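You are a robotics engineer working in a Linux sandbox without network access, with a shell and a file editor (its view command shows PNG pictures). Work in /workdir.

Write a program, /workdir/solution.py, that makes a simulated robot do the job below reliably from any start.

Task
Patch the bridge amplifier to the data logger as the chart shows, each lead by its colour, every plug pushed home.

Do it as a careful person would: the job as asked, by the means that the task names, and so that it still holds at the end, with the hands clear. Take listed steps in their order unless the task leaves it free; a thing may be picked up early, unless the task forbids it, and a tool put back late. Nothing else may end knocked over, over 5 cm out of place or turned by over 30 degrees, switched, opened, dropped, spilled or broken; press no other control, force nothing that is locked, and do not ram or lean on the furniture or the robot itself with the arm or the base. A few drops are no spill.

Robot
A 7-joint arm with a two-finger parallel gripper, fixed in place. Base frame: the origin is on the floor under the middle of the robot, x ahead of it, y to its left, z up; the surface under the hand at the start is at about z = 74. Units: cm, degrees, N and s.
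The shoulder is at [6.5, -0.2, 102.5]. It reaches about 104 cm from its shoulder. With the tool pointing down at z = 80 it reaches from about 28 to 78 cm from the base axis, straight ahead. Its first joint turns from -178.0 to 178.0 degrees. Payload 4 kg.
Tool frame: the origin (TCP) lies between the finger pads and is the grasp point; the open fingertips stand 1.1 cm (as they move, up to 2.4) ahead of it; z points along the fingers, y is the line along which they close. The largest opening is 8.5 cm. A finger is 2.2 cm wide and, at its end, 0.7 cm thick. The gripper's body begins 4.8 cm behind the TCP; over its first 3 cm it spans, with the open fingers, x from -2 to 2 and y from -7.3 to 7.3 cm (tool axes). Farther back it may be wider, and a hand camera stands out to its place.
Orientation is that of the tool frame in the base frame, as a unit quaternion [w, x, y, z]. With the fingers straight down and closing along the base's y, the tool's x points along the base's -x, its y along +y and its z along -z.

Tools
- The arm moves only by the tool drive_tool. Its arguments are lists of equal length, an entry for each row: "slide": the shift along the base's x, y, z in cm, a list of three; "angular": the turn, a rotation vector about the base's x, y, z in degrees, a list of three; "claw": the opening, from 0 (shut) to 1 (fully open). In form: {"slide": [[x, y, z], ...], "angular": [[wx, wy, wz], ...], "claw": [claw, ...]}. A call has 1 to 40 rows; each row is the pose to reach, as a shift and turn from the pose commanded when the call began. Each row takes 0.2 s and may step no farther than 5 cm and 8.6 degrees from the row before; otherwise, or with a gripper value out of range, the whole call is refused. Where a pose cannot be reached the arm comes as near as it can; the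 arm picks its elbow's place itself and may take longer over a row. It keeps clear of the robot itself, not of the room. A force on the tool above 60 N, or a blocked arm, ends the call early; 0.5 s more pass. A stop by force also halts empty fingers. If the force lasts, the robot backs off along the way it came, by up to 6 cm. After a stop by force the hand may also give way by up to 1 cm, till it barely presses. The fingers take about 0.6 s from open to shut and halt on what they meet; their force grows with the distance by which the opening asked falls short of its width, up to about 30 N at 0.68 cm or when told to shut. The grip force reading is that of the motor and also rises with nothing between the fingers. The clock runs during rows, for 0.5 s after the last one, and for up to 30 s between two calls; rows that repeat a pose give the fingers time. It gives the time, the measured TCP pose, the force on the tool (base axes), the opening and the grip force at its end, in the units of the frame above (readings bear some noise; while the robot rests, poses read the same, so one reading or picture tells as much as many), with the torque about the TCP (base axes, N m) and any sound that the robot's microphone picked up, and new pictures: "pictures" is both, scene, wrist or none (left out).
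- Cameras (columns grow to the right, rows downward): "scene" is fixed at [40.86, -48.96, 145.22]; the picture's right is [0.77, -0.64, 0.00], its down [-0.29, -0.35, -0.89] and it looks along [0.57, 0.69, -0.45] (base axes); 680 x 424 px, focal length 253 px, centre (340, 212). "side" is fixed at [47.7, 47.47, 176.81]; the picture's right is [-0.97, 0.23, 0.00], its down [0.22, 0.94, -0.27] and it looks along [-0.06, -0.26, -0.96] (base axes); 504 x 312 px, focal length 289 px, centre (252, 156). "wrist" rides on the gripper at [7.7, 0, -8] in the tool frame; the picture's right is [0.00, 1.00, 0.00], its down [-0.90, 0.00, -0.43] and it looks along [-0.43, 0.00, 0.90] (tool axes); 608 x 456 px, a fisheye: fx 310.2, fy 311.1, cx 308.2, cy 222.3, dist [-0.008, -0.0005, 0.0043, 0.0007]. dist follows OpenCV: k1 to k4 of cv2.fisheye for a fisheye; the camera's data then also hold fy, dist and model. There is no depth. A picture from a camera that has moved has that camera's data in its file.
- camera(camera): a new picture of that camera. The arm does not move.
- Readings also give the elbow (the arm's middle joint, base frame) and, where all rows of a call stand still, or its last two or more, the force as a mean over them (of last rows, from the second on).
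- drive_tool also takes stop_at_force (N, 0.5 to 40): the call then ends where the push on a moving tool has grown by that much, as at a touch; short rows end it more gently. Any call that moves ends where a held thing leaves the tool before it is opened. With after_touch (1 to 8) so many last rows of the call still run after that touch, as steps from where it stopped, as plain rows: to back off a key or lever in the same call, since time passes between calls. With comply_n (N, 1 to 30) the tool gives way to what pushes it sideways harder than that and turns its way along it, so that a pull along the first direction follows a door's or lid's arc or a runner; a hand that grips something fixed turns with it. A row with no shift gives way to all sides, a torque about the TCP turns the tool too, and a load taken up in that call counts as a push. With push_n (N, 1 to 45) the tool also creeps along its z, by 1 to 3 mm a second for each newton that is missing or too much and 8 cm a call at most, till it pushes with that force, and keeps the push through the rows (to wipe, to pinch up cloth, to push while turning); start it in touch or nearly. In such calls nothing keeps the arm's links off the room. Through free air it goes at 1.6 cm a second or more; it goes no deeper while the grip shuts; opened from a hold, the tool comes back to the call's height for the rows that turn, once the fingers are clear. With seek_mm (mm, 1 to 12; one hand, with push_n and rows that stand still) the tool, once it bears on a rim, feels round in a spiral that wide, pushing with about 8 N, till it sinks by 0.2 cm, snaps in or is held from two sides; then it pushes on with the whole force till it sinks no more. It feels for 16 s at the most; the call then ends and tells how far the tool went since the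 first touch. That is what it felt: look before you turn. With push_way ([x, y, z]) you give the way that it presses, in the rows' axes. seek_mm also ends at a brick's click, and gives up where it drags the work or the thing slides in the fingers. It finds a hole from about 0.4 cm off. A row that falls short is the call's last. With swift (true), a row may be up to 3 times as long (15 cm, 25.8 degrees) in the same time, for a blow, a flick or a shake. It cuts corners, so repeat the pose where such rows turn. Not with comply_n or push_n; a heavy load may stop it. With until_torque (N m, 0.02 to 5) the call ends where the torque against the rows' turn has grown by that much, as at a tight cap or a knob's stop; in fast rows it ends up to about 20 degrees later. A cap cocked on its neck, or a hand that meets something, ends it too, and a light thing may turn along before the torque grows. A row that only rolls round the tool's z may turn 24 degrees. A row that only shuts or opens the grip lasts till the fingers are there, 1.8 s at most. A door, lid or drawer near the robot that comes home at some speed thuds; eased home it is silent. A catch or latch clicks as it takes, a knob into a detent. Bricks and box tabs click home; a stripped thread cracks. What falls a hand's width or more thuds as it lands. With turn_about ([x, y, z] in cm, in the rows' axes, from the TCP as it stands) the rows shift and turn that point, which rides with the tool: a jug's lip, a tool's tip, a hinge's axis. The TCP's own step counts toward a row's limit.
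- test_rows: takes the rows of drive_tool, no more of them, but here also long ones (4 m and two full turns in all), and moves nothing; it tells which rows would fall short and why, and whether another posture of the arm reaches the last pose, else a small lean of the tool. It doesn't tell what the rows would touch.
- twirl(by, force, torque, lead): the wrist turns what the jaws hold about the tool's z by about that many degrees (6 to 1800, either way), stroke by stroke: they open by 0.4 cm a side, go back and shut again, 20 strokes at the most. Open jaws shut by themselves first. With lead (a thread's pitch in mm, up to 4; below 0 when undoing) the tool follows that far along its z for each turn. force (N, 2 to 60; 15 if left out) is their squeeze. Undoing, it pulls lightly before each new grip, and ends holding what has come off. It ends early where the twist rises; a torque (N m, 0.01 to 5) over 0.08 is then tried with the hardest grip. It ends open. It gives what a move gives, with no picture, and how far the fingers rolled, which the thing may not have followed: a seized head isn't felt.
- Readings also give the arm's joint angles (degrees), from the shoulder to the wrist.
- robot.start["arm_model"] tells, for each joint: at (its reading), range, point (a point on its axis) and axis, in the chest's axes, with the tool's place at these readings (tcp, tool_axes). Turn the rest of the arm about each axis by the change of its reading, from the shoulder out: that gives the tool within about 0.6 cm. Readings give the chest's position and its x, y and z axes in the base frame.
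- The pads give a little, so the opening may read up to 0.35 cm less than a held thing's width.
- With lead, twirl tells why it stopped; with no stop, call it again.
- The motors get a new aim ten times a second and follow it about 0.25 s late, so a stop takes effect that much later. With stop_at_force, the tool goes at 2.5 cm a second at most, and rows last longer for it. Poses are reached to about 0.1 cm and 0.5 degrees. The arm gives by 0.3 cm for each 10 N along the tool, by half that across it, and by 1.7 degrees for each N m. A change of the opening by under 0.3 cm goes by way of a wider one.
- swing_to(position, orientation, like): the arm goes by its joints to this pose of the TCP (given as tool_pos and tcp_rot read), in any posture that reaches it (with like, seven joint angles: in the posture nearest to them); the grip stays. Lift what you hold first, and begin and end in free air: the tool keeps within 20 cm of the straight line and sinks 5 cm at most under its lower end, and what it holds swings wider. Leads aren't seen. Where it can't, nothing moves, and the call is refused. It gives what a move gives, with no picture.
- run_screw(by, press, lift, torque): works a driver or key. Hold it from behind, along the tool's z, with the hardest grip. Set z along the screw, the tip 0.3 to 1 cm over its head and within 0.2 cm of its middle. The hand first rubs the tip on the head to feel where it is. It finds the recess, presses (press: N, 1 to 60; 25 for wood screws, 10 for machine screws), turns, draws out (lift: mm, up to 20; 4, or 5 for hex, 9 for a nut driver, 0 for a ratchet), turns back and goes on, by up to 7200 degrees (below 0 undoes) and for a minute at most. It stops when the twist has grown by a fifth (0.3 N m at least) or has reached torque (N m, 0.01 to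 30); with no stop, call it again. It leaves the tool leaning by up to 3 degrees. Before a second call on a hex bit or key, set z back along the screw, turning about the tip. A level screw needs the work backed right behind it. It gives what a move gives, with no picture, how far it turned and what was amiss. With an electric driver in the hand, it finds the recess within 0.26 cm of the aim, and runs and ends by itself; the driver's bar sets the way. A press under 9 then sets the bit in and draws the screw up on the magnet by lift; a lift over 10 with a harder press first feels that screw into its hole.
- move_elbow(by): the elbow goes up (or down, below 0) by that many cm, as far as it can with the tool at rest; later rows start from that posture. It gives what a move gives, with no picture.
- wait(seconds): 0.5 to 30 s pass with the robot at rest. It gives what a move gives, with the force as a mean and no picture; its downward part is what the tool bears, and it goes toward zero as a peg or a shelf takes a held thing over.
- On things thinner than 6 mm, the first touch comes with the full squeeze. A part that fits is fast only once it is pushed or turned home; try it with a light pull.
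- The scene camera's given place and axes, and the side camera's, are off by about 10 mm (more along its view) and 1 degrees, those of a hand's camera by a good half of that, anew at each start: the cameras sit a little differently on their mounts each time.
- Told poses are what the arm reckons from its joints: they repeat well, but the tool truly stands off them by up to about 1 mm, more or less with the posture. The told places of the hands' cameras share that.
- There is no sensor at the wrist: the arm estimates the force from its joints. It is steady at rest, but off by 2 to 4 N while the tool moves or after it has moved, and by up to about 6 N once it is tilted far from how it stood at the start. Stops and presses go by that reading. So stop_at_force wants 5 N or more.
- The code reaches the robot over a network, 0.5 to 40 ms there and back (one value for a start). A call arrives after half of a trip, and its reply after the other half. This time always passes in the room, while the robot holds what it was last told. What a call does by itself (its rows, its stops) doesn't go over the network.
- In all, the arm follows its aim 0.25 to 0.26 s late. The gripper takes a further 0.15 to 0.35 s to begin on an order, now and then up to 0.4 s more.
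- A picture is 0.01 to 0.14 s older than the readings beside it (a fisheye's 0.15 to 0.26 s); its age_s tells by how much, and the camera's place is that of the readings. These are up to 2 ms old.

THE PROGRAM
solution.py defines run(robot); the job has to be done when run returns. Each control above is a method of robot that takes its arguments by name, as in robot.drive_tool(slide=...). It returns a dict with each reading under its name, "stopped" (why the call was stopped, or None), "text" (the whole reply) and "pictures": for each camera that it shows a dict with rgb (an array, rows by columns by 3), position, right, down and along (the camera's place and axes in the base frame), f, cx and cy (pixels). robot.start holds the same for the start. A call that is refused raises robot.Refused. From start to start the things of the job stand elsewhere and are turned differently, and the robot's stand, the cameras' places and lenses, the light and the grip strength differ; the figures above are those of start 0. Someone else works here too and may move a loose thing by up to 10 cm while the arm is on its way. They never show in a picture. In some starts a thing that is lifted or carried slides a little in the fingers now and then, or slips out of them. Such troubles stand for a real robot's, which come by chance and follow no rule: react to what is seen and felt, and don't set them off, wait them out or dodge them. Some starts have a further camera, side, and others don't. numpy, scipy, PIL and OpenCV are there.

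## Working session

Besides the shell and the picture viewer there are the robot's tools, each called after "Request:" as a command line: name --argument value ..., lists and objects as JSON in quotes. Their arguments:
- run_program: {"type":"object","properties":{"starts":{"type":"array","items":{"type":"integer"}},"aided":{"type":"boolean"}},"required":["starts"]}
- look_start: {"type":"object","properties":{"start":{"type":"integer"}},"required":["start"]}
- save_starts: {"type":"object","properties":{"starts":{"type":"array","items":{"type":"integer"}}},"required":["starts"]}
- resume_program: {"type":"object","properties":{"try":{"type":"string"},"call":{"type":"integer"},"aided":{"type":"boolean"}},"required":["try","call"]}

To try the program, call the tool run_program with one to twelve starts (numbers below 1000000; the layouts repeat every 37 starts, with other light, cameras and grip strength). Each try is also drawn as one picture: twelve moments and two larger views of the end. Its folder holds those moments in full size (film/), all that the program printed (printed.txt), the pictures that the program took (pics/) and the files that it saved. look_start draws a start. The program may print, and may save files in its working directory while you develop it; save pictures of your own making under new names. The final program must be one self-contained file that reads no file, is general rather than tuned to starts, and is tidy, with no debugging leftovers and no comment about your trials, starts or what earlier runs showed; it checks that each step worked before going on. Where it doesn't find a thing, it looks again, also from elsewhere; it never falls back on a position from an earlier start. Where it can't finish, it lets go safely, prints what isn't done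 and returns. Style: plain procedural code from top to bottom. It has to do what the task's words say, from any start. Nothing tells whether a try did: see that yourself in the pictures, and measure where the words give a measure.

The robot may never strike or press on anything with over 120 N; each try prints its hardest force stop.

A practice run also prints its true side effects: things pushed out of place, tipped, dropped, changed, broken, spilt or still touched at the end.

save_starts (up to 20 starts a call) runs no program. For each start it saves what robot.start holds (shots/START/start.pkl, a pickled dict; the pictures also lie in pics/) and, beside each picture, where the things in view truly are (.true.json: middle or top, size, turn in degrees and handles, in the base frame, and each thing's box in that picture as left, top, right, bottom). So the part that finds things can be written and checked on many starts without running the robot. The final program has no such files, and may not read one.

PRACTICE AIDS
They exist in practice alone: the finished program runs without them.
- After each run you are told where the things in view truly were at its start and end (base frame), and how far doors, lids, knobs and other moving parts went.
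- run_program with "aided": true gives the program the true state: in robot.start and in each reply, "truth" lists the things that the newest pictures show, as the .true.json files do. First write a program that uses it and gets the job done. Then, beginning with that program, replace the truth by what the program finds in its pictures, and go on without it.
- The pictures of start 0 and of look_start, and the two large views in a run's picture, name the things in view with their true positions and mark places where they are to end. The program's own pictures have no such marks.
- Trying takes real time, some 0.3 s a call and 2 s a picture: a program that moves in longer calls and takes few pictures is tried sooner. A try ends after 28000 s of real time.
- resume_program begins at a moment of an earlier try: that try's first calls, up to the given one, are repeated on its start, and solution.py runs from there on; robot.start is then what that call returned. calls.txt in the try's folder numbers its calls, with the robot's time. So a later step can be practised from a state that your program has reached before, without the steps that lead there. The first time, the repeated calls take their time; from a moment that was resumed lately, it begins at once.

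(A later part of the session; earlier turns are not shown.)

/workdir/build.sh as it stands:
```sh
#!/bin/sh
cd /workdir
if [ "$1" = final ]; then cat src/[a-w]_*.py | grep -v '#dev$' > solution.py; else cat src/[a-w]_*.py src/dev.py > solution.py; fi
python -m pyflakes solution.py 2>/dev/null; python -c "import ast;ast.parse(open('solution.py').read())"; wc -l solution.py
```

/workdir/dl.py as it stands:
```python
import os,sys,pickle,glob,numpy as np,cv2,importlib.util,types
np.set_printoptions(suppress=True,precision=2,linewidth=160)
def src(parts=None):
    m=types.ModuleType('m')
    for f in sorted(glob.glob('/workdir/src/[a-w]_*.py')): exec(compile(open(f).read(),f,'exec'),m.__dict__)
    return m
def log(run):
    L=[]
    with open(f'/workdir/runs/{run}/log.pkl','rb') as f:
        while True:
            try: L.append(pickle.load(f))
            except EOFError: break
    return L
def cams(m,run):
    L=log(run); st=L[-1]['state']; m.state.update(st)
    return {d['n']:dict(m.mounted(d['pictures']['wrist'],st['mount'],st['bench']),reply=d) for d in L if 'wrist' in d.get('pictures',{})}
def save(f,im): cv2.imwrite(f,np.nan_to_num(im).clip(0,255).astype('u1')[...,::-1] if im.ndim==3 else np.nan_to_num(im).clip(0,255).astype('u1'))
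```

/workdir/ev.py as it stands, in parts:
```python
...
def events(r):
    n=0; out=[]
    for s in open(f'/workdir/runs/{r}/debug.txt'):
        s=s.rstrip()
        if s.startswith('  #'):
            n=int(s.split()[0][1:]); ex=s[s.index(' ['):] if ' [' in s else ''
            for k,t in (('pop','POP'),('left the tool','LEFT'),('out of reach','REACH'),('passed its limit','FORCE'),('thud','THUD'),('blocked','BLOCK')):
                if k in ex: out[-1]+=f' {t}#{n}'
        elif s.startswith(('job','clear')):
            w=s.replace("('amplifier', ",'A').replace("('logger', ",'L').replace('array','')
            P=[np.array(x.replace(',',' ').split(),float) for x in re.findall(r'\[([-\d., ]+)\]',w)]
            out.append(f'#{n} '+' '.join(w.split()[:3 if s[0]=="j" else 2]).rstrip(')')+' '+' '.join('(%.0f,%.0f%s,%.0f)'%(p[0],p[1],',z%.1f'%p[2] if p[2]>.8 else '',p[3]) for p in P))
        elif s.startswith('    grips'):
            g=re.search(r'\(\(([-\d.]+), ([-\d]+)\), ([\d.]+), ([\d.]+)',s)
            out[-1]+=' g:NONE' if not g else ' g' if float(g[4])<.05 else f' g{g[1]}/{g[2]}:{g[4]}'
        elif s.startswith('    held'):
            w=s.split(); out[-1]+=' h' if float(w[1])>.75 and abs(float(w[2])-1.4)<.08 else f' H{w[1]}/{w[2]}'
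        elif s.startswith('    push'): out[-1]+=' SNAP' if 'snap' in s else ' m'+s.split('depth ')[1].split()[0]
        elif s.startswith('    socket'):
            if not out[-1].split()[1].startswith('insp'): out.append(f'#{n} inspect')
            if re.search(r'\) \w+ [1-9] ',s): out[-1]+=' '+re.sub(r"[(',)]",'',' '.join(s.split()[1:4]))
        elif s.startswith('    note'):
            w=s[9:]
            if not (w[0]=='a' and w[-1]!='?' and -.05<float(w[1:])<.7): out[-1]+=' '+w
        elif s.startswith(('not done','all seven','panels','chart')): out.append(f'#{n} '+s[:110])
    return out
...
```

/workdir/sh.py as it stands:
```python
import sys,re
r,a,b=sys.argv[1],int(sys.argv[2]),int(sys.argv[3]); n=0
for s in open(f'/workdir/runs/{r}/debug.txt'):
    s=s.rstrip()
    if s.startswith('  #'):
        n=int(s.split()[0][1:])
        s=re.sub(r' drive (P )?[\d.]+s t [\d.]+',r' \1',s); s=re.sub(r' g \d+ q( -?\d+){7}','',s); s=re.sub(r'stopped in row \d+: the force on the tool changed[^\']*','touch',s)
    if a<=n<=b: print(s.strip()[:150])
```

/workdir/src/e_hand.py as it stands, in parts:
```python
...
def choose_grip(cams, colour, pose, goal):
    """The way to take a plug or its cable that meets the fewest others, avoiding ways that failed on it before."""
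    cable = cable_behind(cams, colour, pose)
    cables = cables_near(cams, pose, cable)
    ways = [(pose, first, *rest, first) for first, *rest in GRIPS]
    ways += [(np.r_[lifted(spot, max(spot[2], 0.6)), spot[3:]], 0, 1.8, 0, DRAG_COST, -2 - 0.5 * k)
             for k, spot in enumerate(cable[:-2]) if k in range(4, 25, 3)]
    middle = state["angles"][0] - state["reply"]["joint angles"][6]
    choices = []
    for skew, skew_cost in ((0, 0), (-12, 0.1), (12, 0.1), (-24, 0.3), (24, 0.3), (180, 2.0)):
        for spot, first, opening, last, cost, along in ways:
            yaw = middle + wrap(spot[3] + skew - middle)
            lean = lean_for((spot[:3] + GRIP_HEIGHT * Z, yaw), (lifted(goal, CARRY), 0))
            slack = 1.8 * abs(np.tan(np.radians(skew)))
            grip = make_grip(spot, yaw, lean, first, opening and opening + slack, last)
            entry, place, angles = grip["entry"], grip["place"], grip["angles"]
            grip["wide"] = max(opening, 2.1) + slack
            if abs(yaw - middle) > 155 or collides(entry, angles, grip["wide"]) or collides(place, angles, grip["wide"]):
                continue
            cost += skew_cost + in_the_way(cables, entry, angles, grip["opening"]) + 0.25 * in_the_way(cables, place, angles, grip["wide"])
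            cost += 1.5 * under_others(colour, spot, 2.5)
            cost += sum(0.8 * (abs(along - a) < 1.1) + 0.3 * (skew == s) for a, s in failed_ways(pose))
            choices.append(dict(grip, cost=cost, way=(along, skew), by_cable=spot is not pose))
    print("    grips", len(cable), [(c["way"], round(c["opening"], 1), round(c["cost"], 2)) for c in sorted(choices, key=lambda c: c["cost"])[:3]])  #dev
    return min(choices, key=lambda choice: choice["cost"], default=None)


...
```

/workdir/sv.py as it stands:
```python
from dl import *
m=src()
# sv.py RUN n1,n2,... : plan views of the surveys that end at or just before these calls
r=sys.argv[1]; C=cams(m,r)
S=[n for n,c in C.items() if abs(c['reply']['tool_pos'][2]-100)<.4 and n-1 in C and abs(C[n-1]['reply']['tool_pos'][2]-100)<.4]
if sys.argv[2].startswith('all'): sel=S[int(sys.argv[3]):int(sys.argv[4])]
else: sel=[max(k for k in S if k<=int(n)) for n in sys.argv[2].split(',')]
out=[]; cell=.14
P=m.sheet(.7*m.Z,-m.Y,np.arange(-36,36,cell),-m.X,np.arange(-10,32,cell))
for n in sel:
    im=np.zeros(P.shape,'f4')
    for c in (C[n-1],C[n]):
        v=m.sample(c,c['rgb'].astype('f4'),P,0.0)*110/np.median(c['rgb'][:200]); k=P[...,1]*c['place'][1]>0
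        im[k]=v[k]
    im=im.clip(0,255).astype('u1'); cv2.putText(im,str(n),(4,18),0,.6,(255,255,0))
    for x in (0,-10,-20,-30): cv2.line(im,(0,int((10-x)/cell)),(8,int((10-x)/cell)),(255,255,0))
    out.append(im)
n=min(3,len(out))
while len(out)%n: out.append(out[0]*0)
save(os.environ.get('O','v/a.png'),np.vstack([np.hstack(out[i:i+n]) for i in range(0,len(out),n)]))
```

View /workdir/v/a.png

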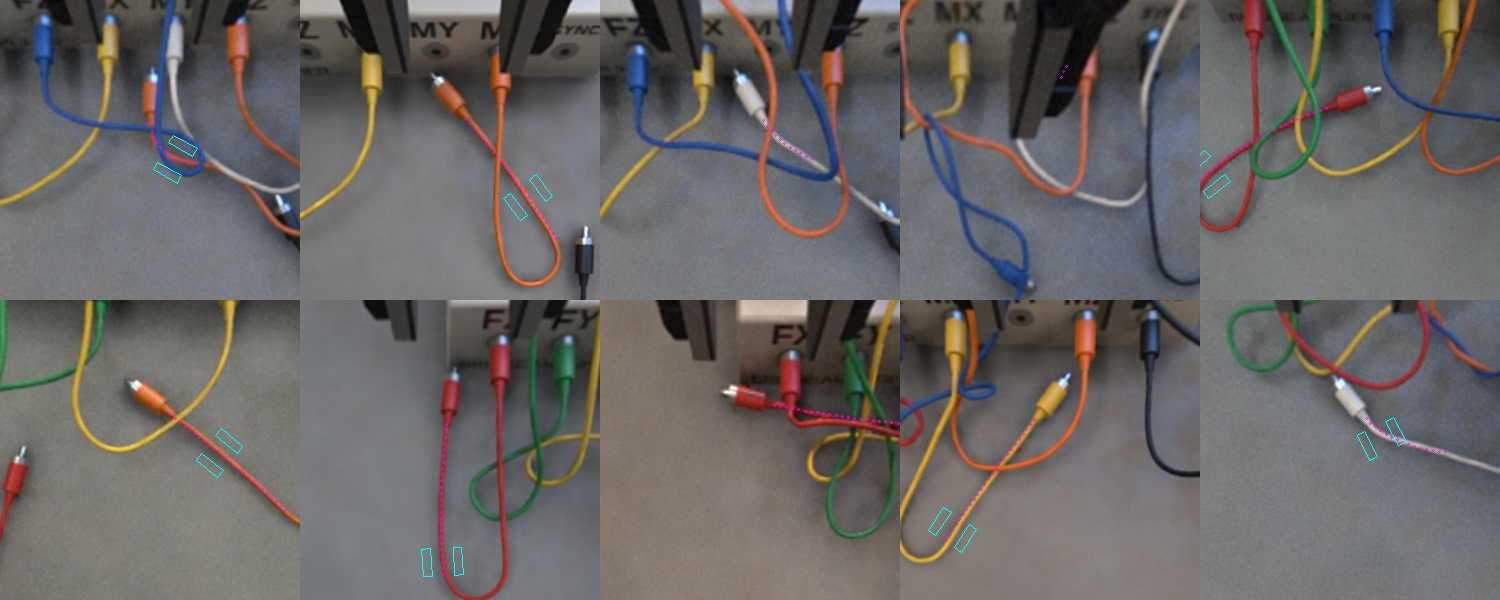

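```bash
cd /workdir; sed -i 's/0, 1.8, 0, DRAG_COST, -2 - 0.5 \* k)/0, 1.8, 0, DRAG_COST + 0.01 * k, -2 - 0.5 * k)/' src/e_hand.py; ./build.sh; python - <<'E'
s=open('/workdir/ev.py').read()
s=s.replace(""".replace('array','')""",""".replace('array','').replace('np.int64(','')""")
open('/workdir/ev.py','w').write(s)
E
```

```text
1250 solution.py
```

Request:
run_program --starts '[56,21,22,40]'

```text
start 56: the program ran to its end; ended at 1157 s after 434 calls; force stops 0; side effects: none; picture: runs/013_start56/film.png
truly, at the start (base frame, cm): red lead middle [28.5, 15.4, 74.3]; red plug middle [38.2, 18.6, 74.7], turned 95.0 degrees; red plug middle [38.6, 14.1, 74.7], turned 95.0 degrees; green lead middle [36.7, -10.0, 74.3]; green plug middle [46.5, -7.3, 74.7], turned 92.0 degrees; green plug middle [46.7, -11.9, 74.7], turned 92.0 degrees; blue lead middle [31.1, 28.0, 74.3]; blue plug middle [41.0, 30.0, 74.7], turned 88.0 degrees; blue plug middle [40.9, 25.4, 74.7], turned 88.0 degrees; yellow lead middle [34.1, 0.6, 74.3]; yellow plug middle [44.2, 1.7, 74.7], turned 83.0 degrees; yellow plug middle [43.7, -2.8, 74.7], turned 83.0 degrees; white lead middle [32.3, -34.6, 74.3]; white plug middle [41.7, -30.7, 74.7], turned 99.0 degrees; white plug middle [42.4, -35.3, 74.7], turned 99.0 degrees; orange lead middle [39.4, 12.2, 74.3]
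truly, at the end (base frame, cm): red lead middle [46.5, 5.2, 78.9]; red plug middle [52.1, 11.8, 77.4], turned 90.0 degrees; red plug middle [57.5, 2.6, 84.3], turned 89.0 degrees; green lead middle [46.2, 9.5, 80.5]; green plug middle [52.1, 7.2, 77.4], turned 90.0 degrees; green plug middle [57.6, 11.8, 84.2], turned 90.0 degrees; blue lead middle [48.0, -4.0, 78.8]; blue plug middle [57.5, -6.6, 84.2], turned 90.0 degrees; blue plug middle [52.1, 2.6, 77.4], turned 91.0 degrees; yellow lead middle [46.9, 4.8, 78.4]; yellow plug middle [57.5, 7.3, 84.3], turned 89.0 degrees; yellow plug middle [52.1, -2.0, 77.4], turned 89.0 degrees; white lead middle [46.1, -13.4, 79.2]; white plug middle [52.0, -6.6, 77.4], turned 91.0 degrees; white plug middle [57.6, -15.8, 84.2], turned 91.0 degrees; orange lead middle [49.6, -6.6, 79.2]
all seven leads are patched

start 21: the program ran to its end; ended at 939 s after 361 calls; force stops 0; side effects: none; picture: runs/013_start21/film.png
truly, at the start (base frame, cm): red lead middle [22.9, 32.5, 74.3]; red plug middle [27.4, 41.6, 74.7], turned 141.0 degrees; red plug middle [31.0, 38.7, 74.7], turned 141.0 degrees; green lead middle [44.6, 18.2, 74.3]; green plug middle [51.5, 25.6, 74.7], turned 124.0 degrees; green plug middle [54.1, 21.8, 74.7], turned 124.0 degrees; blue lead middle [26.0, 43.2, 74.3]; blue plug middle [32.0, 47.7, 74.7], turned 148.0 degrees; blue plug middle [35.9, 45.2, 74.7], turned 148.0 degrees; yellow lead middle [42.2, 25.6, 74.3]; yellow plug middle [47.9, 34.1, 74.7], turned 133.0 degrees; yellow plug middle [51.0, 30.7, 74.7], turned 133.0 degrees; white lead middle [66.7, 5.6, 74.3]; white plug middle [69.1, 15.5, 74.7], turned 153.0 degrees; white plug middle [73.2, 13.5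, 74.7], turned 154.0 degrees; orange lead middle [32.5, 30.2, 74.3]
truly, at the end (base frame, cm): red lead middle [44.4, 36.8, 79.5]; red plug middle [53.0, 42.6, 84.2], turned 133.0 degrees; red plug middle [42.6, 45.2, 77.4], turned 135.0 degrees; green lead middle [38.9, 40.4, 81.9]; green plug middle [45.9, 41.9, 77.4], turned 135.0 degrees; green plug middle [46.5, 49.0, 84.3], turned 135.0 degrees; blue lead middle [50.2, 37.3, 83.9]; blue plug middle [59.5, 36.0, 84.3], turned 136.0 degrees; blue plug middle [49.1, 38.6, 77.4], turned 136.0 degrees; yellow lead middle [43.8, 36.5, 80.1]; yellow plug middle [52.4, 35.4, 77.4], turned 135.0 degrees; yellow plug middle [49.8, 45.8, 84.2], turned 135.0 degrees; white lead middle [55.7, 23.2, 80.0]; white plug middle [55.6, 32.2, 77.4], turned 135.0 degrees; white plug middle [66.0, 29.5, 84.2], turned 135.0 degrees; orange lead middle [50.4, 30.1, 78.6]
all seven leads are patched

start 22: the program ran to its end; ended at 735 s after 272 calls; force stops 0; side effects: none; picture: runs/013_start22/film.png
truly, at the start (base frame, cm): red lead middle [17.3, 60.9, 74.3]; red plug middle [25.8, 66.5, 74.7], turned 111.0 degrees; red plug middle [27.4, 62.2, 74.7], turned 111.0 degrees; green lead middle [39.7, 20.7, 74.3]; green plug middle [43.2, 30.2, 74.7], turned 147.0 degrees; green plug middle [47.1, 27.7, 74.7], turned 147.0 degrees; blue lead middle [14.7, 44.7, 74.3]; blue plug middle [18.3, 54.2, 74.7], turned 146.0 degrees; blue plug middle [22.1, 51.7, 74.7], turned 146.0 degrees; yellow lead middle [31.6, 31.7, 74.3]; yellow plug middle [38.3, 39.3, 74.7], turned 125.0 degrees; yellow plug middle [41.0, 35.6, 74.7], turned 125.0 degrees; white lead middle [50.5, 11.4, 74.3]; white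 plug middle [56.8, 19.3, 74.7], turned 129.0 degrees; white plug middle [59.7, 15.8, 74.7], turned 129.0 degrees; orange lead middle [19.7, 38.2, 74.3]
truly, at the end (base frame, cm): red lead middle [35.6, 44.0, 81.3]; red plug middle [45.9, 49.6, 84.2], turned 135.0 degrees; red plug middle [35.6, 52.2, 77.4], turned 135.0 degrees; green lead middle [32.8, 48.2, 79.0]; green plug middle [38.8, 49.0, 77.4], turned 135.0 degrees; green plug middle [39.4, 56.1, 84.2], turned 135.0 degrees; blue lead middle [42.8, 37.2, 80.6]; blue plug middle [52.4, 43.1, 84.2], turned 134.0 degrees; blue plug middle [42.0, 45.7, 77.4], turned 135.0 degrees; yellow lead middle [36.3, 43.5, 78.7]; yellow plug middle [42.7, 52.8, 84.2], turned 136.0 degrees; yellow plug middle [45.3, 42.5, 77.4], turned 134.0 degrees; white lead middle [48.7, 30.3, 79.9]; white plug middle [48.6, 39.2, 77.4], turned 135.0 degrees; white plug middle [58.9, 36.6, 84.2], turned 135.0 degrees; orange lead middle [43.1, 36.8, 78.2]
all seven leads are patched

start 40: the program ran to its end; ended at 841 s after 317 calls; force stops 0; side effects: none; picture: runs/013_start40/film.png
truly, at the start (base frame, cm): red lead middle [25.3, 61.6, 74.3]; red plug middle [26.2, 72.0, 74.7], turned 138.0 degrees; red plug middle [29.6, 68.9, 74.7], turned 138.0 degrees; green lead middle [39.9, 30.8, 74.3]; green plug middle [44.8, 39.7, 74.7], turned 138.0 degrees; green plug middle [48.2, 36.6, 74.7], turned 138.0 degrees; blue lead middle [12.6, 57.3, 74.3]; blue plug middle [20.0, 64.3, 74.7], turned 120.0 degrees; blue plug middle [22.3, 60.4, 74.7], turned 120.0 degrees; yellow lead middle [31.8, 36.1, 74.5]; yellow plug middle [38.2, 44.1, 74.7], turned 131.0 degrees; yellow plug middle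 [41.0, 40.6, 74.7], turned 129.0 degrees; white lead middle [56.8, 26.8, 74.3]; white plug middle [62.9, 35.1, 74.7], turned 126.0 degrees; white plug middle [65.7, 31.4, 74.7], turned 126.0 degrees; orange lead middle [31.9, 42.8, 74.3]
truly, at the end (base frame, cm): red lead middle [36.6, 50.7, 79.4]; red plug middle [45.9, 56.7, 84.2], turned 135.0 degrees; red plug middle [35.6, 59.3, 77.4], turned 135.0 degrees; green lead middle [33.0, 55.3, 78.5]; green plug middle [38.8, 56.1, 77.4], turned 135.0 degrees; green plug middle [39.4, 63.1, 84.2], turned 136.0 degrees; blue lead middle [42.9, 44.9, 79.1]; blue plug middle [52.4, 50.2, 84.2], turned 135.0 degrees; blue plug middle [42.1, 52.8, 77.4], turned 135.0 degrees; yellow lead middle [36.6, 50.8, 78.1]; yellow plug middle [42.7, 59.9, 84.2], turned 136.0 degrees; yellow plug middle [45.3, 49.6, 77.4], turned 134.0 degrees; white lead middle [49.0, 37.2, 79.9]; white plug middle [48.6, 46.3, 77.4], turned 135.0 degrees; white plug middle [58.9, 43.7, 84.2], turned 135.0 degrees; orange lead middle [42.6, 44.4, 78.8]
all seven leads are patched
```

```bash
cd /workdir; python ev.py 013_start56,013_start21,013_start22,013_start40 | grep -v 'panels\|chart'; ls runs/013_start56
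```

```text
== 013_start56
#12 clear green (-7,-5,2) g
#27 job yellow S (-10,4,-7) (-10,-1,-6) g
#42 job yellow A3 (-16,5,-24) (-16,18,z1.0,14) g h h SNAP
#59 job yellow L1 (-17,18,z1.2,81) g1.5/0:1.19 a-0.25 a-0.10 a-0.10 h h SNAP
#81 clear orange (-7,17,11) g
#96 clear orange (-8,19,18) g
#111 job green A1 (-15,-6,21) (-12,-13,7) g h h SNAP
#128 job green L0 (-15,-3,-73) g1.5/0:0.38 h h SNAP
#146 job orange A5 (-17,11,22) (-22,10,z0.9,58) g h h SNAP
#163 job orange L3 (-18,-8,98) g-0.2/0:0.09 h h SNAP
#180 clear red (-24,4,-67) g
#195 job red A0 (-15,20,37) (-16,0,-35) g-0.2/0:0.24 h h SNAP
#212 job red L2 (-5,1,-37) g-13.0/0:1.87 drag [-18.  10.   3.] False
#225 job red L2 (-8,-1,-53) g-13.0/0:1.77 drag [-18.   9.   3.] False
#238 job red L2 (-10,-2,-59) g-5.5/12:1.68 drag [-17.   2.   3.] False
#251 job red L2 (-14,-3,-74) g-2.8/0:0.67 h h SNAP
#269 job black S (-8,-20,19) (-10,-15,16) g
#284 job black A6 (-15,-18,13) (-16,-27,-10) g h h SNAP
#301 job black L5 (-14,-26,-71) g-0.2/0:0.07 h h SNAP
#318 job white A4 (-12,-29,z1.1,9) (-16,-34,15) g h h m0.52 m0.70 m0.08 m0.68 m2.00
#347 clear white (-24,-29,-106) g
#362 job blue A2 (-13,27,-2) (-12,32,-2) g h h SNAP
#379 job blue L4 (-15,21,81) g1.5/0:0.41 h h SNAP
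#397 job white A4 (-10,-27,-30) (-15,-30,-36) g h h SNAP
#414 job white L6 (-23,-20,-110) g-1.6/0:0.39 h h SNAP
#433 inspect
#434 all seven leads are patched
== 013_start21
#12 clear green (-9,-6,-11) g
#27 job black A6 (-14,-18,-2) (-14,-22,-2) g h h SNAP
#44 job black L5 (-11,-25,-54) g h h SNAP
#61 clear yellow (-6,2,-2) g
#76 clear yellow (-11,-2,15) g-0.2/0:0.12
#91 job orange A5 (-10,7,-6) (-9,12,-6) g h h SNAP
#108 job orange L3 (-7,6,42) g1.5/0:0.34 h h SNAP
#126 job yellow S (-15,-2,3) (-15,0,-10) g-4.0/0:1.34 drag [-21.  -9.   3.] False
#139 job blue A2 (-6,18,10) (-7,23,12) g h h SNAP
#156 job blue L4 (-13,20,z0.9,101) g-1.6/0:0.39 h h SNAP
#174 job red A0 (-14,14,-3) (-16,22,9) g h h SNAP
#191 job red L2 (-11,26,62) g1.5/0:0.4 h h SNAP
#209 job white A4 (-4,-26,18) (-2,-30,17) g a-0.10 H0.69/1.4 h SNAP
#228 job white L6 (-15,-21,-73) g1.5/0:0.35 h h SNAP
#246 job green S (-13,-12,11) (-14,-10,2) g-4.0/0:1.34 drag [-21. -15.   3.] False
#259 job green A1 (-15,-10,-3) (-16,-15,3) g-8.5/0:1.96 drag [-24.  -5.   3.] False
#272 job green A1 (-16,-8,-14) (-16,-14,-18) g2.8/0:2.42 h h SNAP
#290 job green L0 (-18,-8,-89) g1.5/0:0.5 h h SNAP
#308 job yellow S (-16,-3,-8) (-16,0,-14) g
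#323 job yellow A3 (-14,-0,31) (-16,-16,-25) g-0.8/0:0.21 a0.70 h h SNAP
#341 job yellow L1 (-13,-16,-69) g2.8/0:0.83 h h SNAP
#360 inspect
#361 all seven leads are patched
== 013_start22
#12 job green A1 (-12,-7,11) (-11,-12,11) g h h SNAP
#29 job green L0 (-14,-5,-65) g-0.2/0:0.22 h h SNAP
#46 job yellow S (-9,3,-10) (-10,-2,-10) g
#61 job yellow A3 (-16,3,-37) (-15,18,6) g h h SNAP
#78 job yellow L1 (-15,16,79) g1.5/0:0.87 h h SNAP
#96 job orange A5 (-14,9,-22) (-13,13,-24) g-0.2/0:0.1 h h SNAP
#113 job orange L3 (-13,6,70) g-2.8/0:0.89 h h SNAP
#131 job black A6 (-1,-23,5) (-0,-28,4) g h h SNAP
#148 job black L5 (-16,-25,-66) g0.5/0:0.15 h h SNAP
#166 job white A4 (-10,-23,-3) (-10,-29,-6) g h a0.25? h SNAP
#183 job white L6 (-6,-19,-48) g-0.2/0:0.14 h a0.35? h SNAP
#200 job blue A2 (-12,23,11) (-12,27,11) g-0.2/0:0.16 h h SNAP
#217 job blue L4 (-13,21,74) g1.5/0:0.43 h h SNAP
#235 job red A0 (-0,27,-24) (2,31,-24) g-0.2/0:0.29 h h SNAP
#252 job red L2 (-8,28,51) g1.5/0:0.37 h h SNAP
#271 inspect
#272 all seven leads are patched
== 013_start40
#12 clear orange (-6,6,24) g
#27 job green A1 (-9,-7,2) (-9,-11,2) g h h SNAP
#44 job green L0 (-7,-6,-38) g h h SNAP
#61 job yellow S (-12,1,2) (-11,-1,16) g-2.8/-24:1.13
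#77 job yellow A3 (-16,-2,-44) (-16,15,19) g h h SNAP
#94 job yellow L1 (-19,12,89) g-2.8/0:0.52 h h SNAP
#112 job orange A5 (-15,4,14) (-14,8,5) g-0.2/0:0.08 h h SNAP
#129 job orange L3 (-12,7,69) g-2.8/0:1.05 h h SNAP
#147 job blue A2 (-10,24,-14) (-9,28,-15) g-0.8/0:0.11 h h SNAP
#165 job blue L4 (-13,20,70) g0.5/0:0.39 h h SNAP
#183 job red A0 (-0,24,z1.1,9) (0,29,12) g h h SNAP
#200 job red L2 (-13,26,55) g h h SNAP
#217 job black S (-13,-21,-12) (-12,-16,-12) g-2.8/0:0.43
#233 job black A6 (-11,-16,13) (-16,-30,-32) g h h SNAP
#250 job black L5 (-13,-29,z1.0,106) g h a-0.05 h SNAP
#267 job white A4 (3,-23,-3) (2,-28,-4) g-5.5/0:1.37 drag [-21. -22.   3.] False
#280 job white A4 (-15,-22,3) (-13,-27,2) g h h SNAP
#297 job white L6 (-14,-23,z1.1,-82) g-2.8/0:0.45 h h SNAP
#316 inspect
#317 all seven leads are patched
calls.txt
debug.txt
film
film.png
log.pkl
pics
printed.txt
solution.py
state.pkl
```

View /workdir/runs/013_start56/film.png

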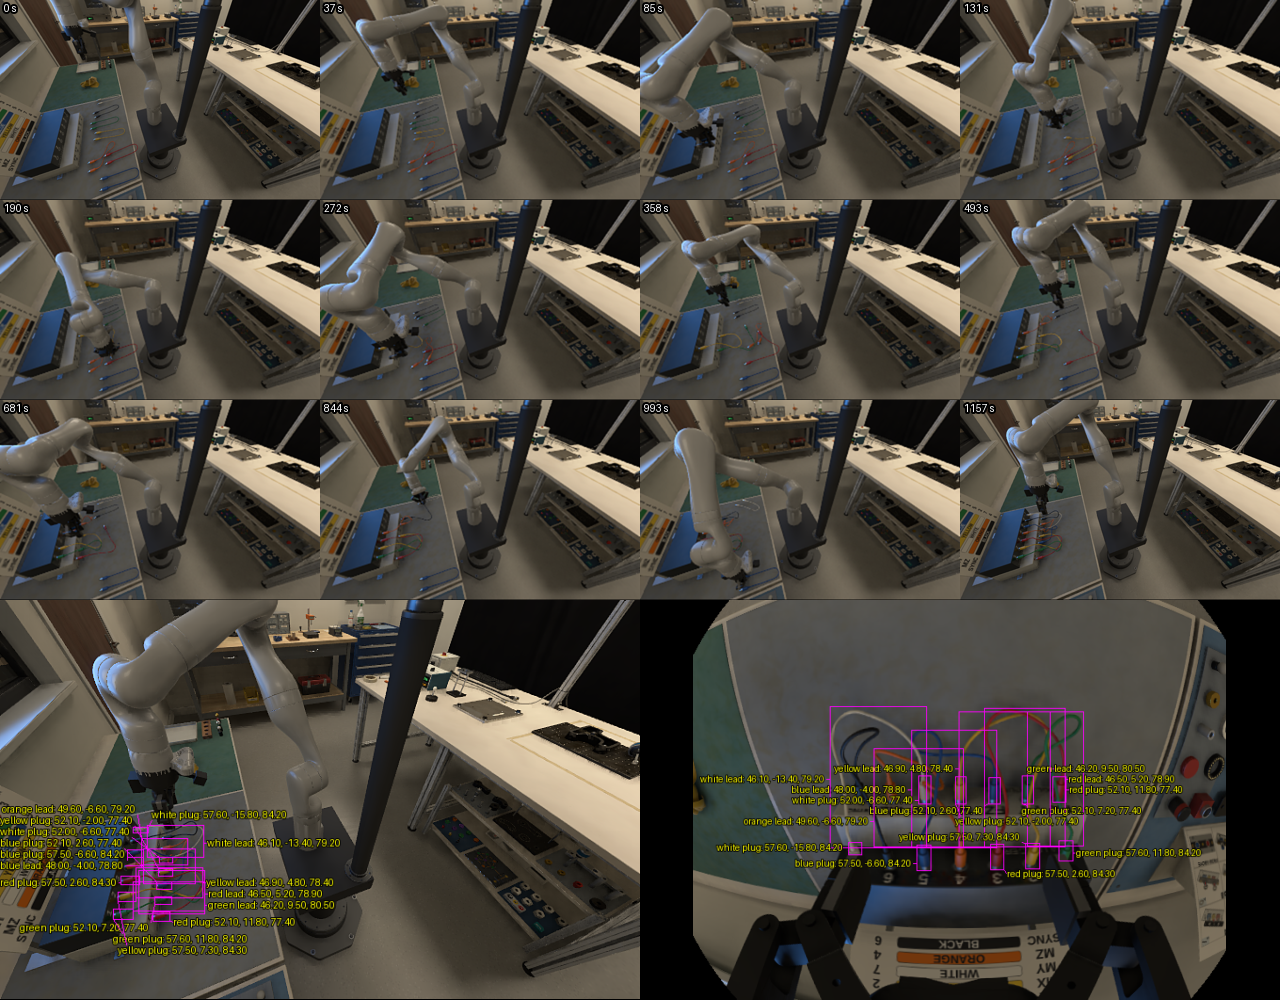

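```bash
cd /workdir; python - <<'E'
s=open('sv.py').read()
s=s.replace("""S=[n for n,c in C.items() if abs(c['reply']['tool_pos'][2]-100)<.4 and n-1 in C and abs(C[n-1]['reply']['tool_pos'][2]-100)<.4]""",
"""hi=lambda n:n in C and abs(C[n]['reply']['tool_pos'][2]-100)<.4
S=[n for n in C if hi(n) and hi(n-1) and hi(n-2) and abs(C[n-1]['place'][1])<3]""")
s=s.replace("for c in (C[n-1],C[n]):","for c in (C[n-2],C[n],C[n-1]):").replace("k=P[...,1]*c['place'][1]>0","k=P[...,1]*c['place'][1]>0 if abs(c['place'][1])>3 else P[...,0]<-24").replace("np.arange(-10,32,cell)","np.arange(-10,35,cell)")
open('sv.py','w').write(s)
E
python sh.py 013_start56 325 347; python sv.py 013_start56 12,42,81,96,111,146,163,180,195,212,225,347
```

```text
#325 P  pos -12.09 -28.87 2.62 ang 10.9 0.4 0.1 F 0.2 0.2 -0.3 w 1.40
note a0.05
#326 P  pos -12.08 -28.90 4.16 ang 10.9 0.4 0.1 F -1.4 0.6 -1.1 w 1.40
note a0.00
held 1.0 1.4
#327  pos -4.01 -4.53 16.40 ang 0.2 -0.1 0.0 F -2.5 0.1 -1.1 w 1.40
#328 P  pos -4.05 -4.54 5.24 ang 0.2 -0.0 0.0 F -0.2 -0.3 -0.5 w 1.40
note a0.00
held 1.0 1.4
#329  pos -3.32 -4.62 5.37 ang -0.4 0.1 0.0 F -1.5 0.3 0.2 w 1.40
#330  pos -2.03 -4.44 5.37 ang 0.4 -0.5 0.0 F -5.1 3.3 -1.5 w 1.40 ['touch']
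push 0 0.05 depth 0.52 None
#331  pos -1.85 -4.41 5.13 ang -0.0 -1.1 -0.0 F -3.3 1.9 0.4 w 1.37 ['touch']
push again depth 0.70 None
#332  pos -3.39 -4.61 5.13 ang -0.2 -1.1 -0.0 F -0.0 1.5 -0.5 w 1.37
#333  pos -3.27 -4.56 5.56 ang -0.2 -0.1 0.1 F -2.3 -1.3 -0.9 w 1.37
#334  pos -2.47 -4.59 5.52 ang -0.0 -0.9 -0.1 F -3.9 1.0 0.0 w 1.37 ['touch']
push 0 0.3 depth 0.08 None
#335  pos -3.35 -4.60 5.61 ang -0.0 -0.3 0.2 F 0.2 0.5 -1.8 w 1.37
#336  pos -3.27 -4.63 5.11 ang -0.0 0.2 0.0 F -1.0 -0.6 0.5 w 1.37
#337  pos -1.87 -4.43 5.08 ang 0.4 -0.1 0.1 F -3.2 2.5 -0.8 w 1.37 ['touch']
push 0 -0.2 depth 0.68 None
#338  pos -1.82 -4.44 5.12 ang 0.4 -1.1 0.2 F -23.7 6.8 1.7 w 1.37
push again depth 2.00 None
#339  pos -3.52 -4.79 5.27 ang -0.3 0.3 -0.1 F 0.2 0.6 -1.7 w 1.37
#340  pos -6.05 -22.96 16.48 ang -0.3 0.1 -0.5 F -0.9 1.1 0.3 w 1.37
#341  pos -5.95 -22.95 5.10 ang -0.2 0.1 -0.5 F -1.7 -0.8 0.3 w 1.37
#342  pos -5.96 -22.96 2.75 ang -0.2 0.1 -0.5 F -2.4 1.5 -0.4 w 1.37
#343  pos -5.97 -22.97 2.76 ang -0.2 0.1 -0.5 F -2.2 1.9 -0.3 w 2.09
#344  pos -6.04 -22.93 19.08 ang -0.2 0.1 -0.5 F -1.0 1.3 -1.4 w 2.05
#345 P  pos -10.23 -13.95 26.03 ang -0.2 0.1 -0.1 F -1.3 0.7 -0.7 w 2.77
#346 P  pos -19.34 -0.06 25.94 ang -0.2 0.1 -0.1 F -1.5 0.2 0.3 w 2.77
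#347 P  pos -10.33 14.02 26.07 ang 0.2 -0.0 0.0 F -2.0 1.7 -0.5 w 2.77
seen blue 0.9 [-12.61  27.37   0.7   -1.58   0.  ] [ 0.7  -0.64] 0.9 0.9
seen blue 0.75 [-12.45  31.96   0.7   -2.23   0.  ] [ 0.57 -2.16] 0.85 0.85
seen white 0.91 [ -23.66  -28.85    0.7  -106.33    0.  ] [ 0.82 -1.29] 0.91 0.92
seen white 0.91 [ -5.56 -23.41   0.7  -28.51   0.  ] [ 0.86 -0.14] 0.91 0.92
order {'blue': (2.3, 0.0), 'white': (2.3, 0.0)}
clear white [ -23.7  -28.8    0.7 -106.3    0. ]
```

View /workdir/v/a.png

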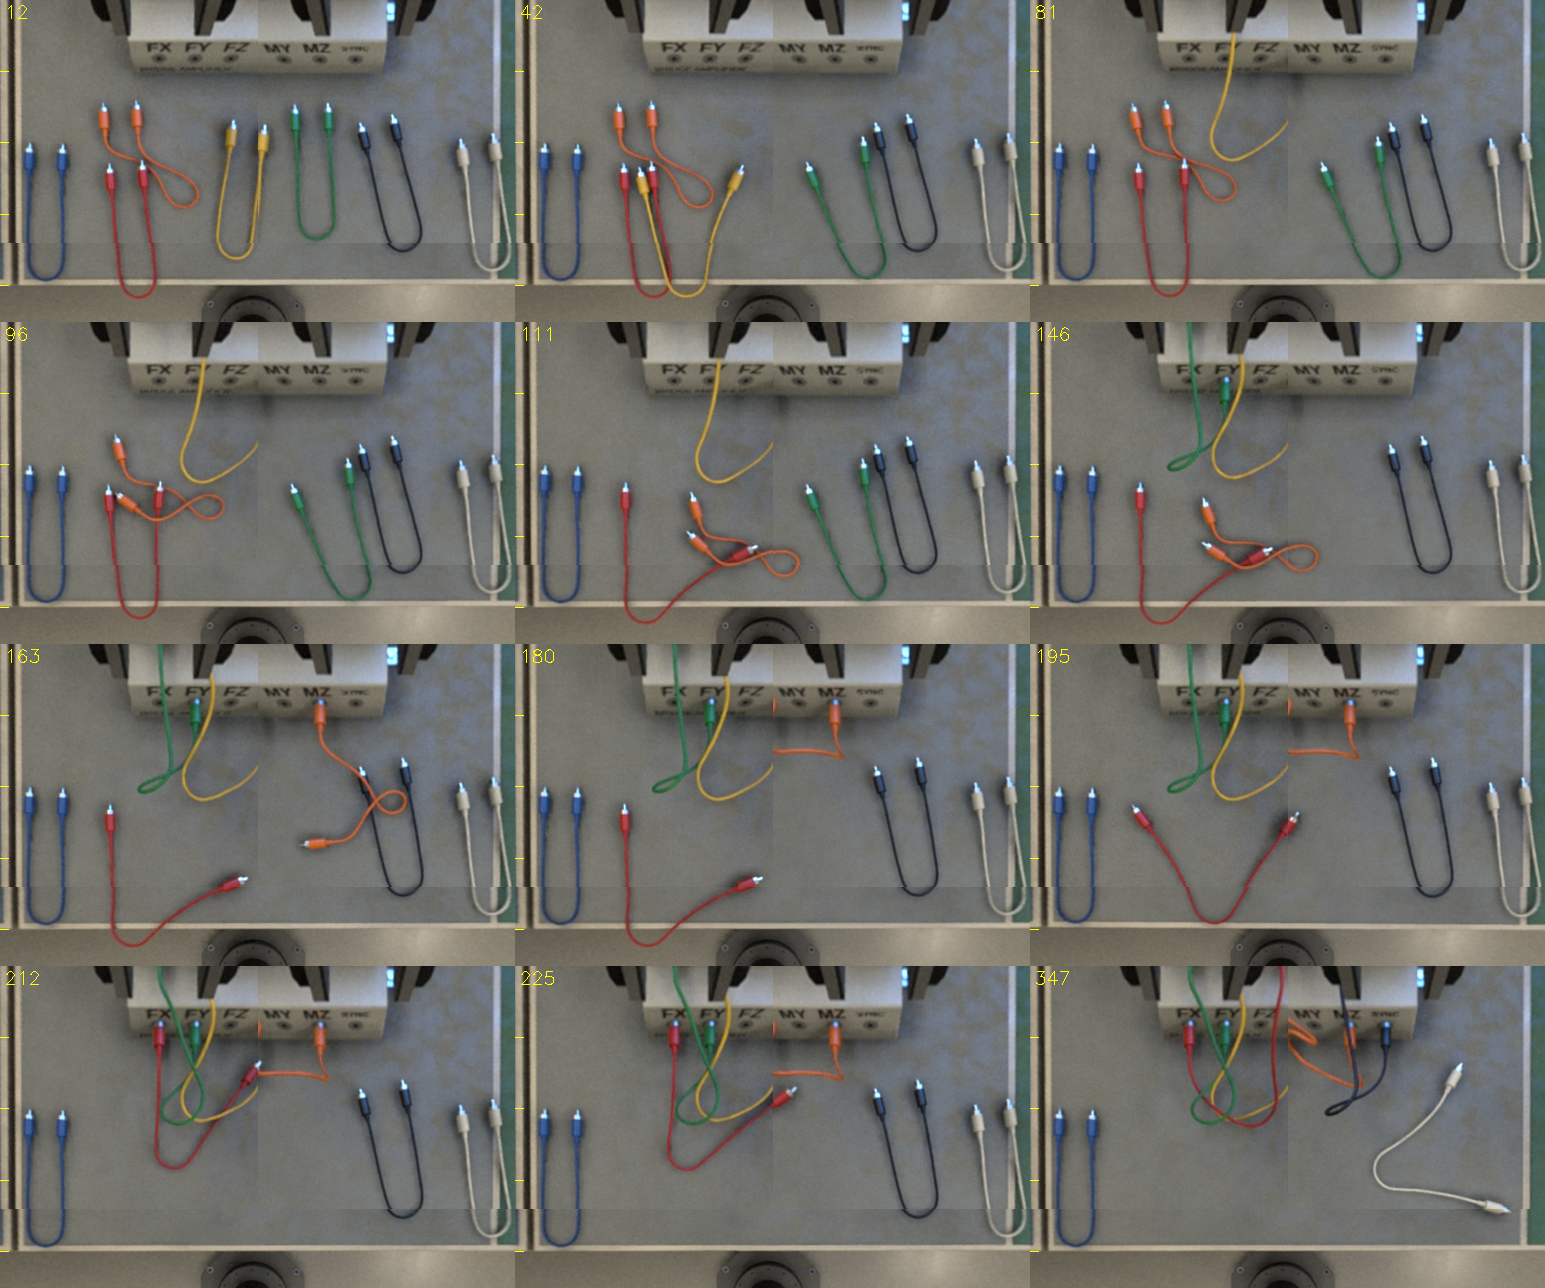

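```bash
cd /workdir; cat > pv.py <<'E'
from dl import *
# pv.py RUN n,n,.. : middle crops of wrist pictures, upside down
L={d['n']:d for d in log(sys.argv[1]) if 'wrist' in d.get('pictures',{})}; out=[]
for n in sys.argv[2].split(','):
    k=min(k for k in L if k>=int(n)); im=L[k]['pictures']['wrist']['rgb']; g=110/np.median(im[:200])
    im=cv2.resize((im[60:360,158:458][::-1,::-1]*g).clip(0,255).astype('u1'),None,fx=1.6,fy=1.6); cv2.putText(im,str(k),(4,18),0,.6,(255,255,0)); out.append(im)
n=min(3,len(out))
while len(out)%n: out.append(out[0]*0)
save('v/a.png',np.vstack([np.hstack(out[i:i+n]) for i in range(0,len(out),n)]))
E
python pv.py 013_start56 328,406,429; python sh.py 013_start56 406 410; grep -h "order" runs/013_start21/debug.txt | sed 's/np.float..//g' | head -12
```

```text
#406  pos -4.19 -6.87 16.40 ang -0.0 -0.0 0.1 F -1.8 1.6 -1.6 w 1.40
#407 P  pos -4.12 -4.59 5.33 ang -0.2 -0.0 0.1 F -0.7 -0.1 0.8 w 1.40
note a0.05
held 1.0 1.4
#408  pos -3.33 -4.55 5.30 ang 0.3 -0.1 -0.5 F -1.2 1.3 -0.7 w 1.40
#409  pos -1.67 -4.44 5.25 ang 0.6 -0.1 0.0 F 1.9 2.1 -3.4 w 1.40 ['heard: snap', 'touch']
push 0 0.05 depth 0.93 snap
#410  pos -1.72 -4.44 5.24 ang 0.8 0.3 -0.2 F -3.0 0.8 -0.6 w 2.12
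    order {'red': (3.0, 0.0), 'orange': (1.8, 0.0), 'yellow': (1.8, 0.0), 'green': (1.8, 0.0), 'blue': (3.0, 0.0), 'white': (2.8, 0.0), 'black': (1.8, 0.0)}
    order {'red': (3.0, 0.0), 'orange': (1.3, 0.0), 'yellow': (1.8, 0.0), 'green': (1.8, 0.0), 'blue': (2.4, 0.0), 'white': (2.2, 0.0), 'black': (1.2, 0.0)}
    order {'red': (3.0, 0.0), 'orange': (1.2, 0.0), 'yellow': (1.8, 0.0), 'green': (1.7, 0.0), 'blue': (2.4, 0.0), 'white': (1.9, 0.0), 'black': (-6.0, 0.0)}
    order {'red': (3.0, 0.0), 'orange': (1.3, 0.0), 'yellow': (1.8, 0.0), 'green': (1.7, 0.0), 'blue': (2.4, 0.0), 'white': (1.9, 0.0)}
    order {'red': (2.4, 0.0), 'orange': (1.2, 0.0), 'yellow': (1.8, 0.0), 'green': (1.7, 0.0), 'blue': (2.4, 0.0), 'white': (1.9, 0.0)}
    order {'red': (2.4, 0.0), 'orange': (0.7, 0.0), 'yellow': (1.8, 0.0), 'green': (1.7, 0.0), 'blue': (1.8, 0.0), 'white': (1.3, 0.0)}
    order {'red': (2.4, 0.0), 'orange': (-6.0, 0.0), 'yellow': (4.6, 1.0), 'green': (4.7, 1.0), 'blue': (1.8, 0.0), 'white': (1.3, 0.0)}
    order {'red': (1.8, 0.0), 'yellow': (1.1, 0.0), 'green': (1.1, 0.0), 'blue': (1.2, 0.0), 'white': (1.3, 0.0)}
    order {'red': (1.8, 0.0), 'yellow': (1.6, 0.0), 'green': (2.2, 0.0), 'blue': (1.2, 0.0), 'white': (1.3, 0.0)}
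    order {'red': (0.7, 0.0), 'yellow': (1.6, 0.0), 'green': (1.6, 0.0), 'blue': (-6.0, 0.0), 'white': (1.3, 0.0)}
    order {'red': (0.7, 0.0), 'yellow': (1.6, 0.0), 'green': (1.6, 0.0), 'white': (1.3, 0.0)}
    order {'red': (-6.0, 0.0), 'yellow': (1.6, 0.0), 'green': (1.3, 0.0), 'white': (1.3, 0.0)}
```

View /workdir/v/a.png

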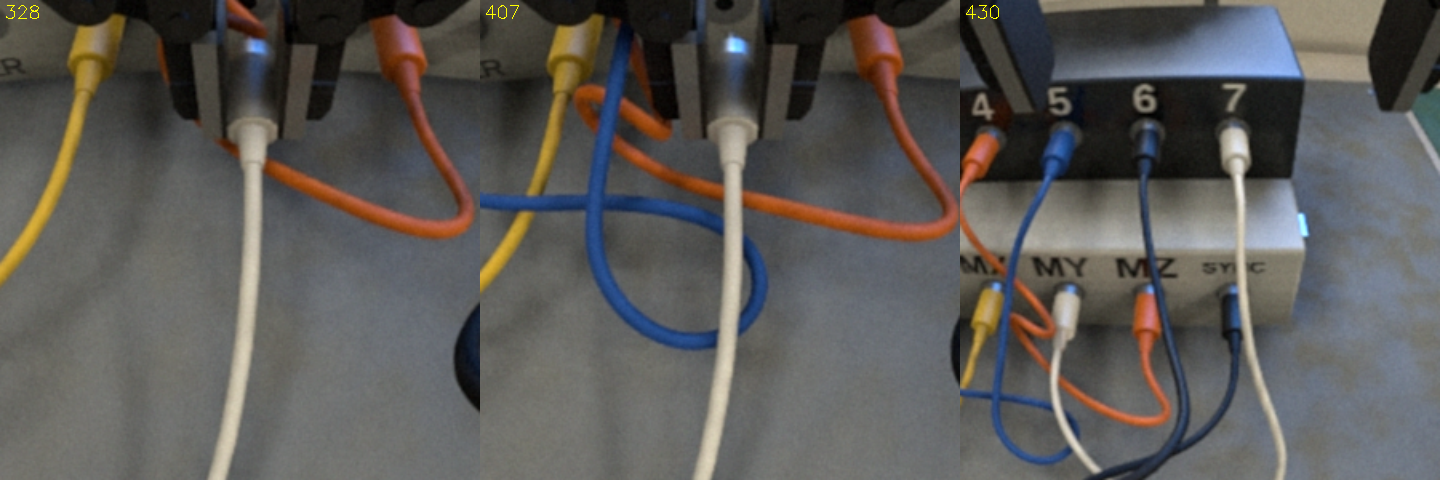

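```bash
cd /workdir; python sv.py 013_start21 12,27,61,76,91,108,126,139,246,259,272,308
```

```text
(no output)
```

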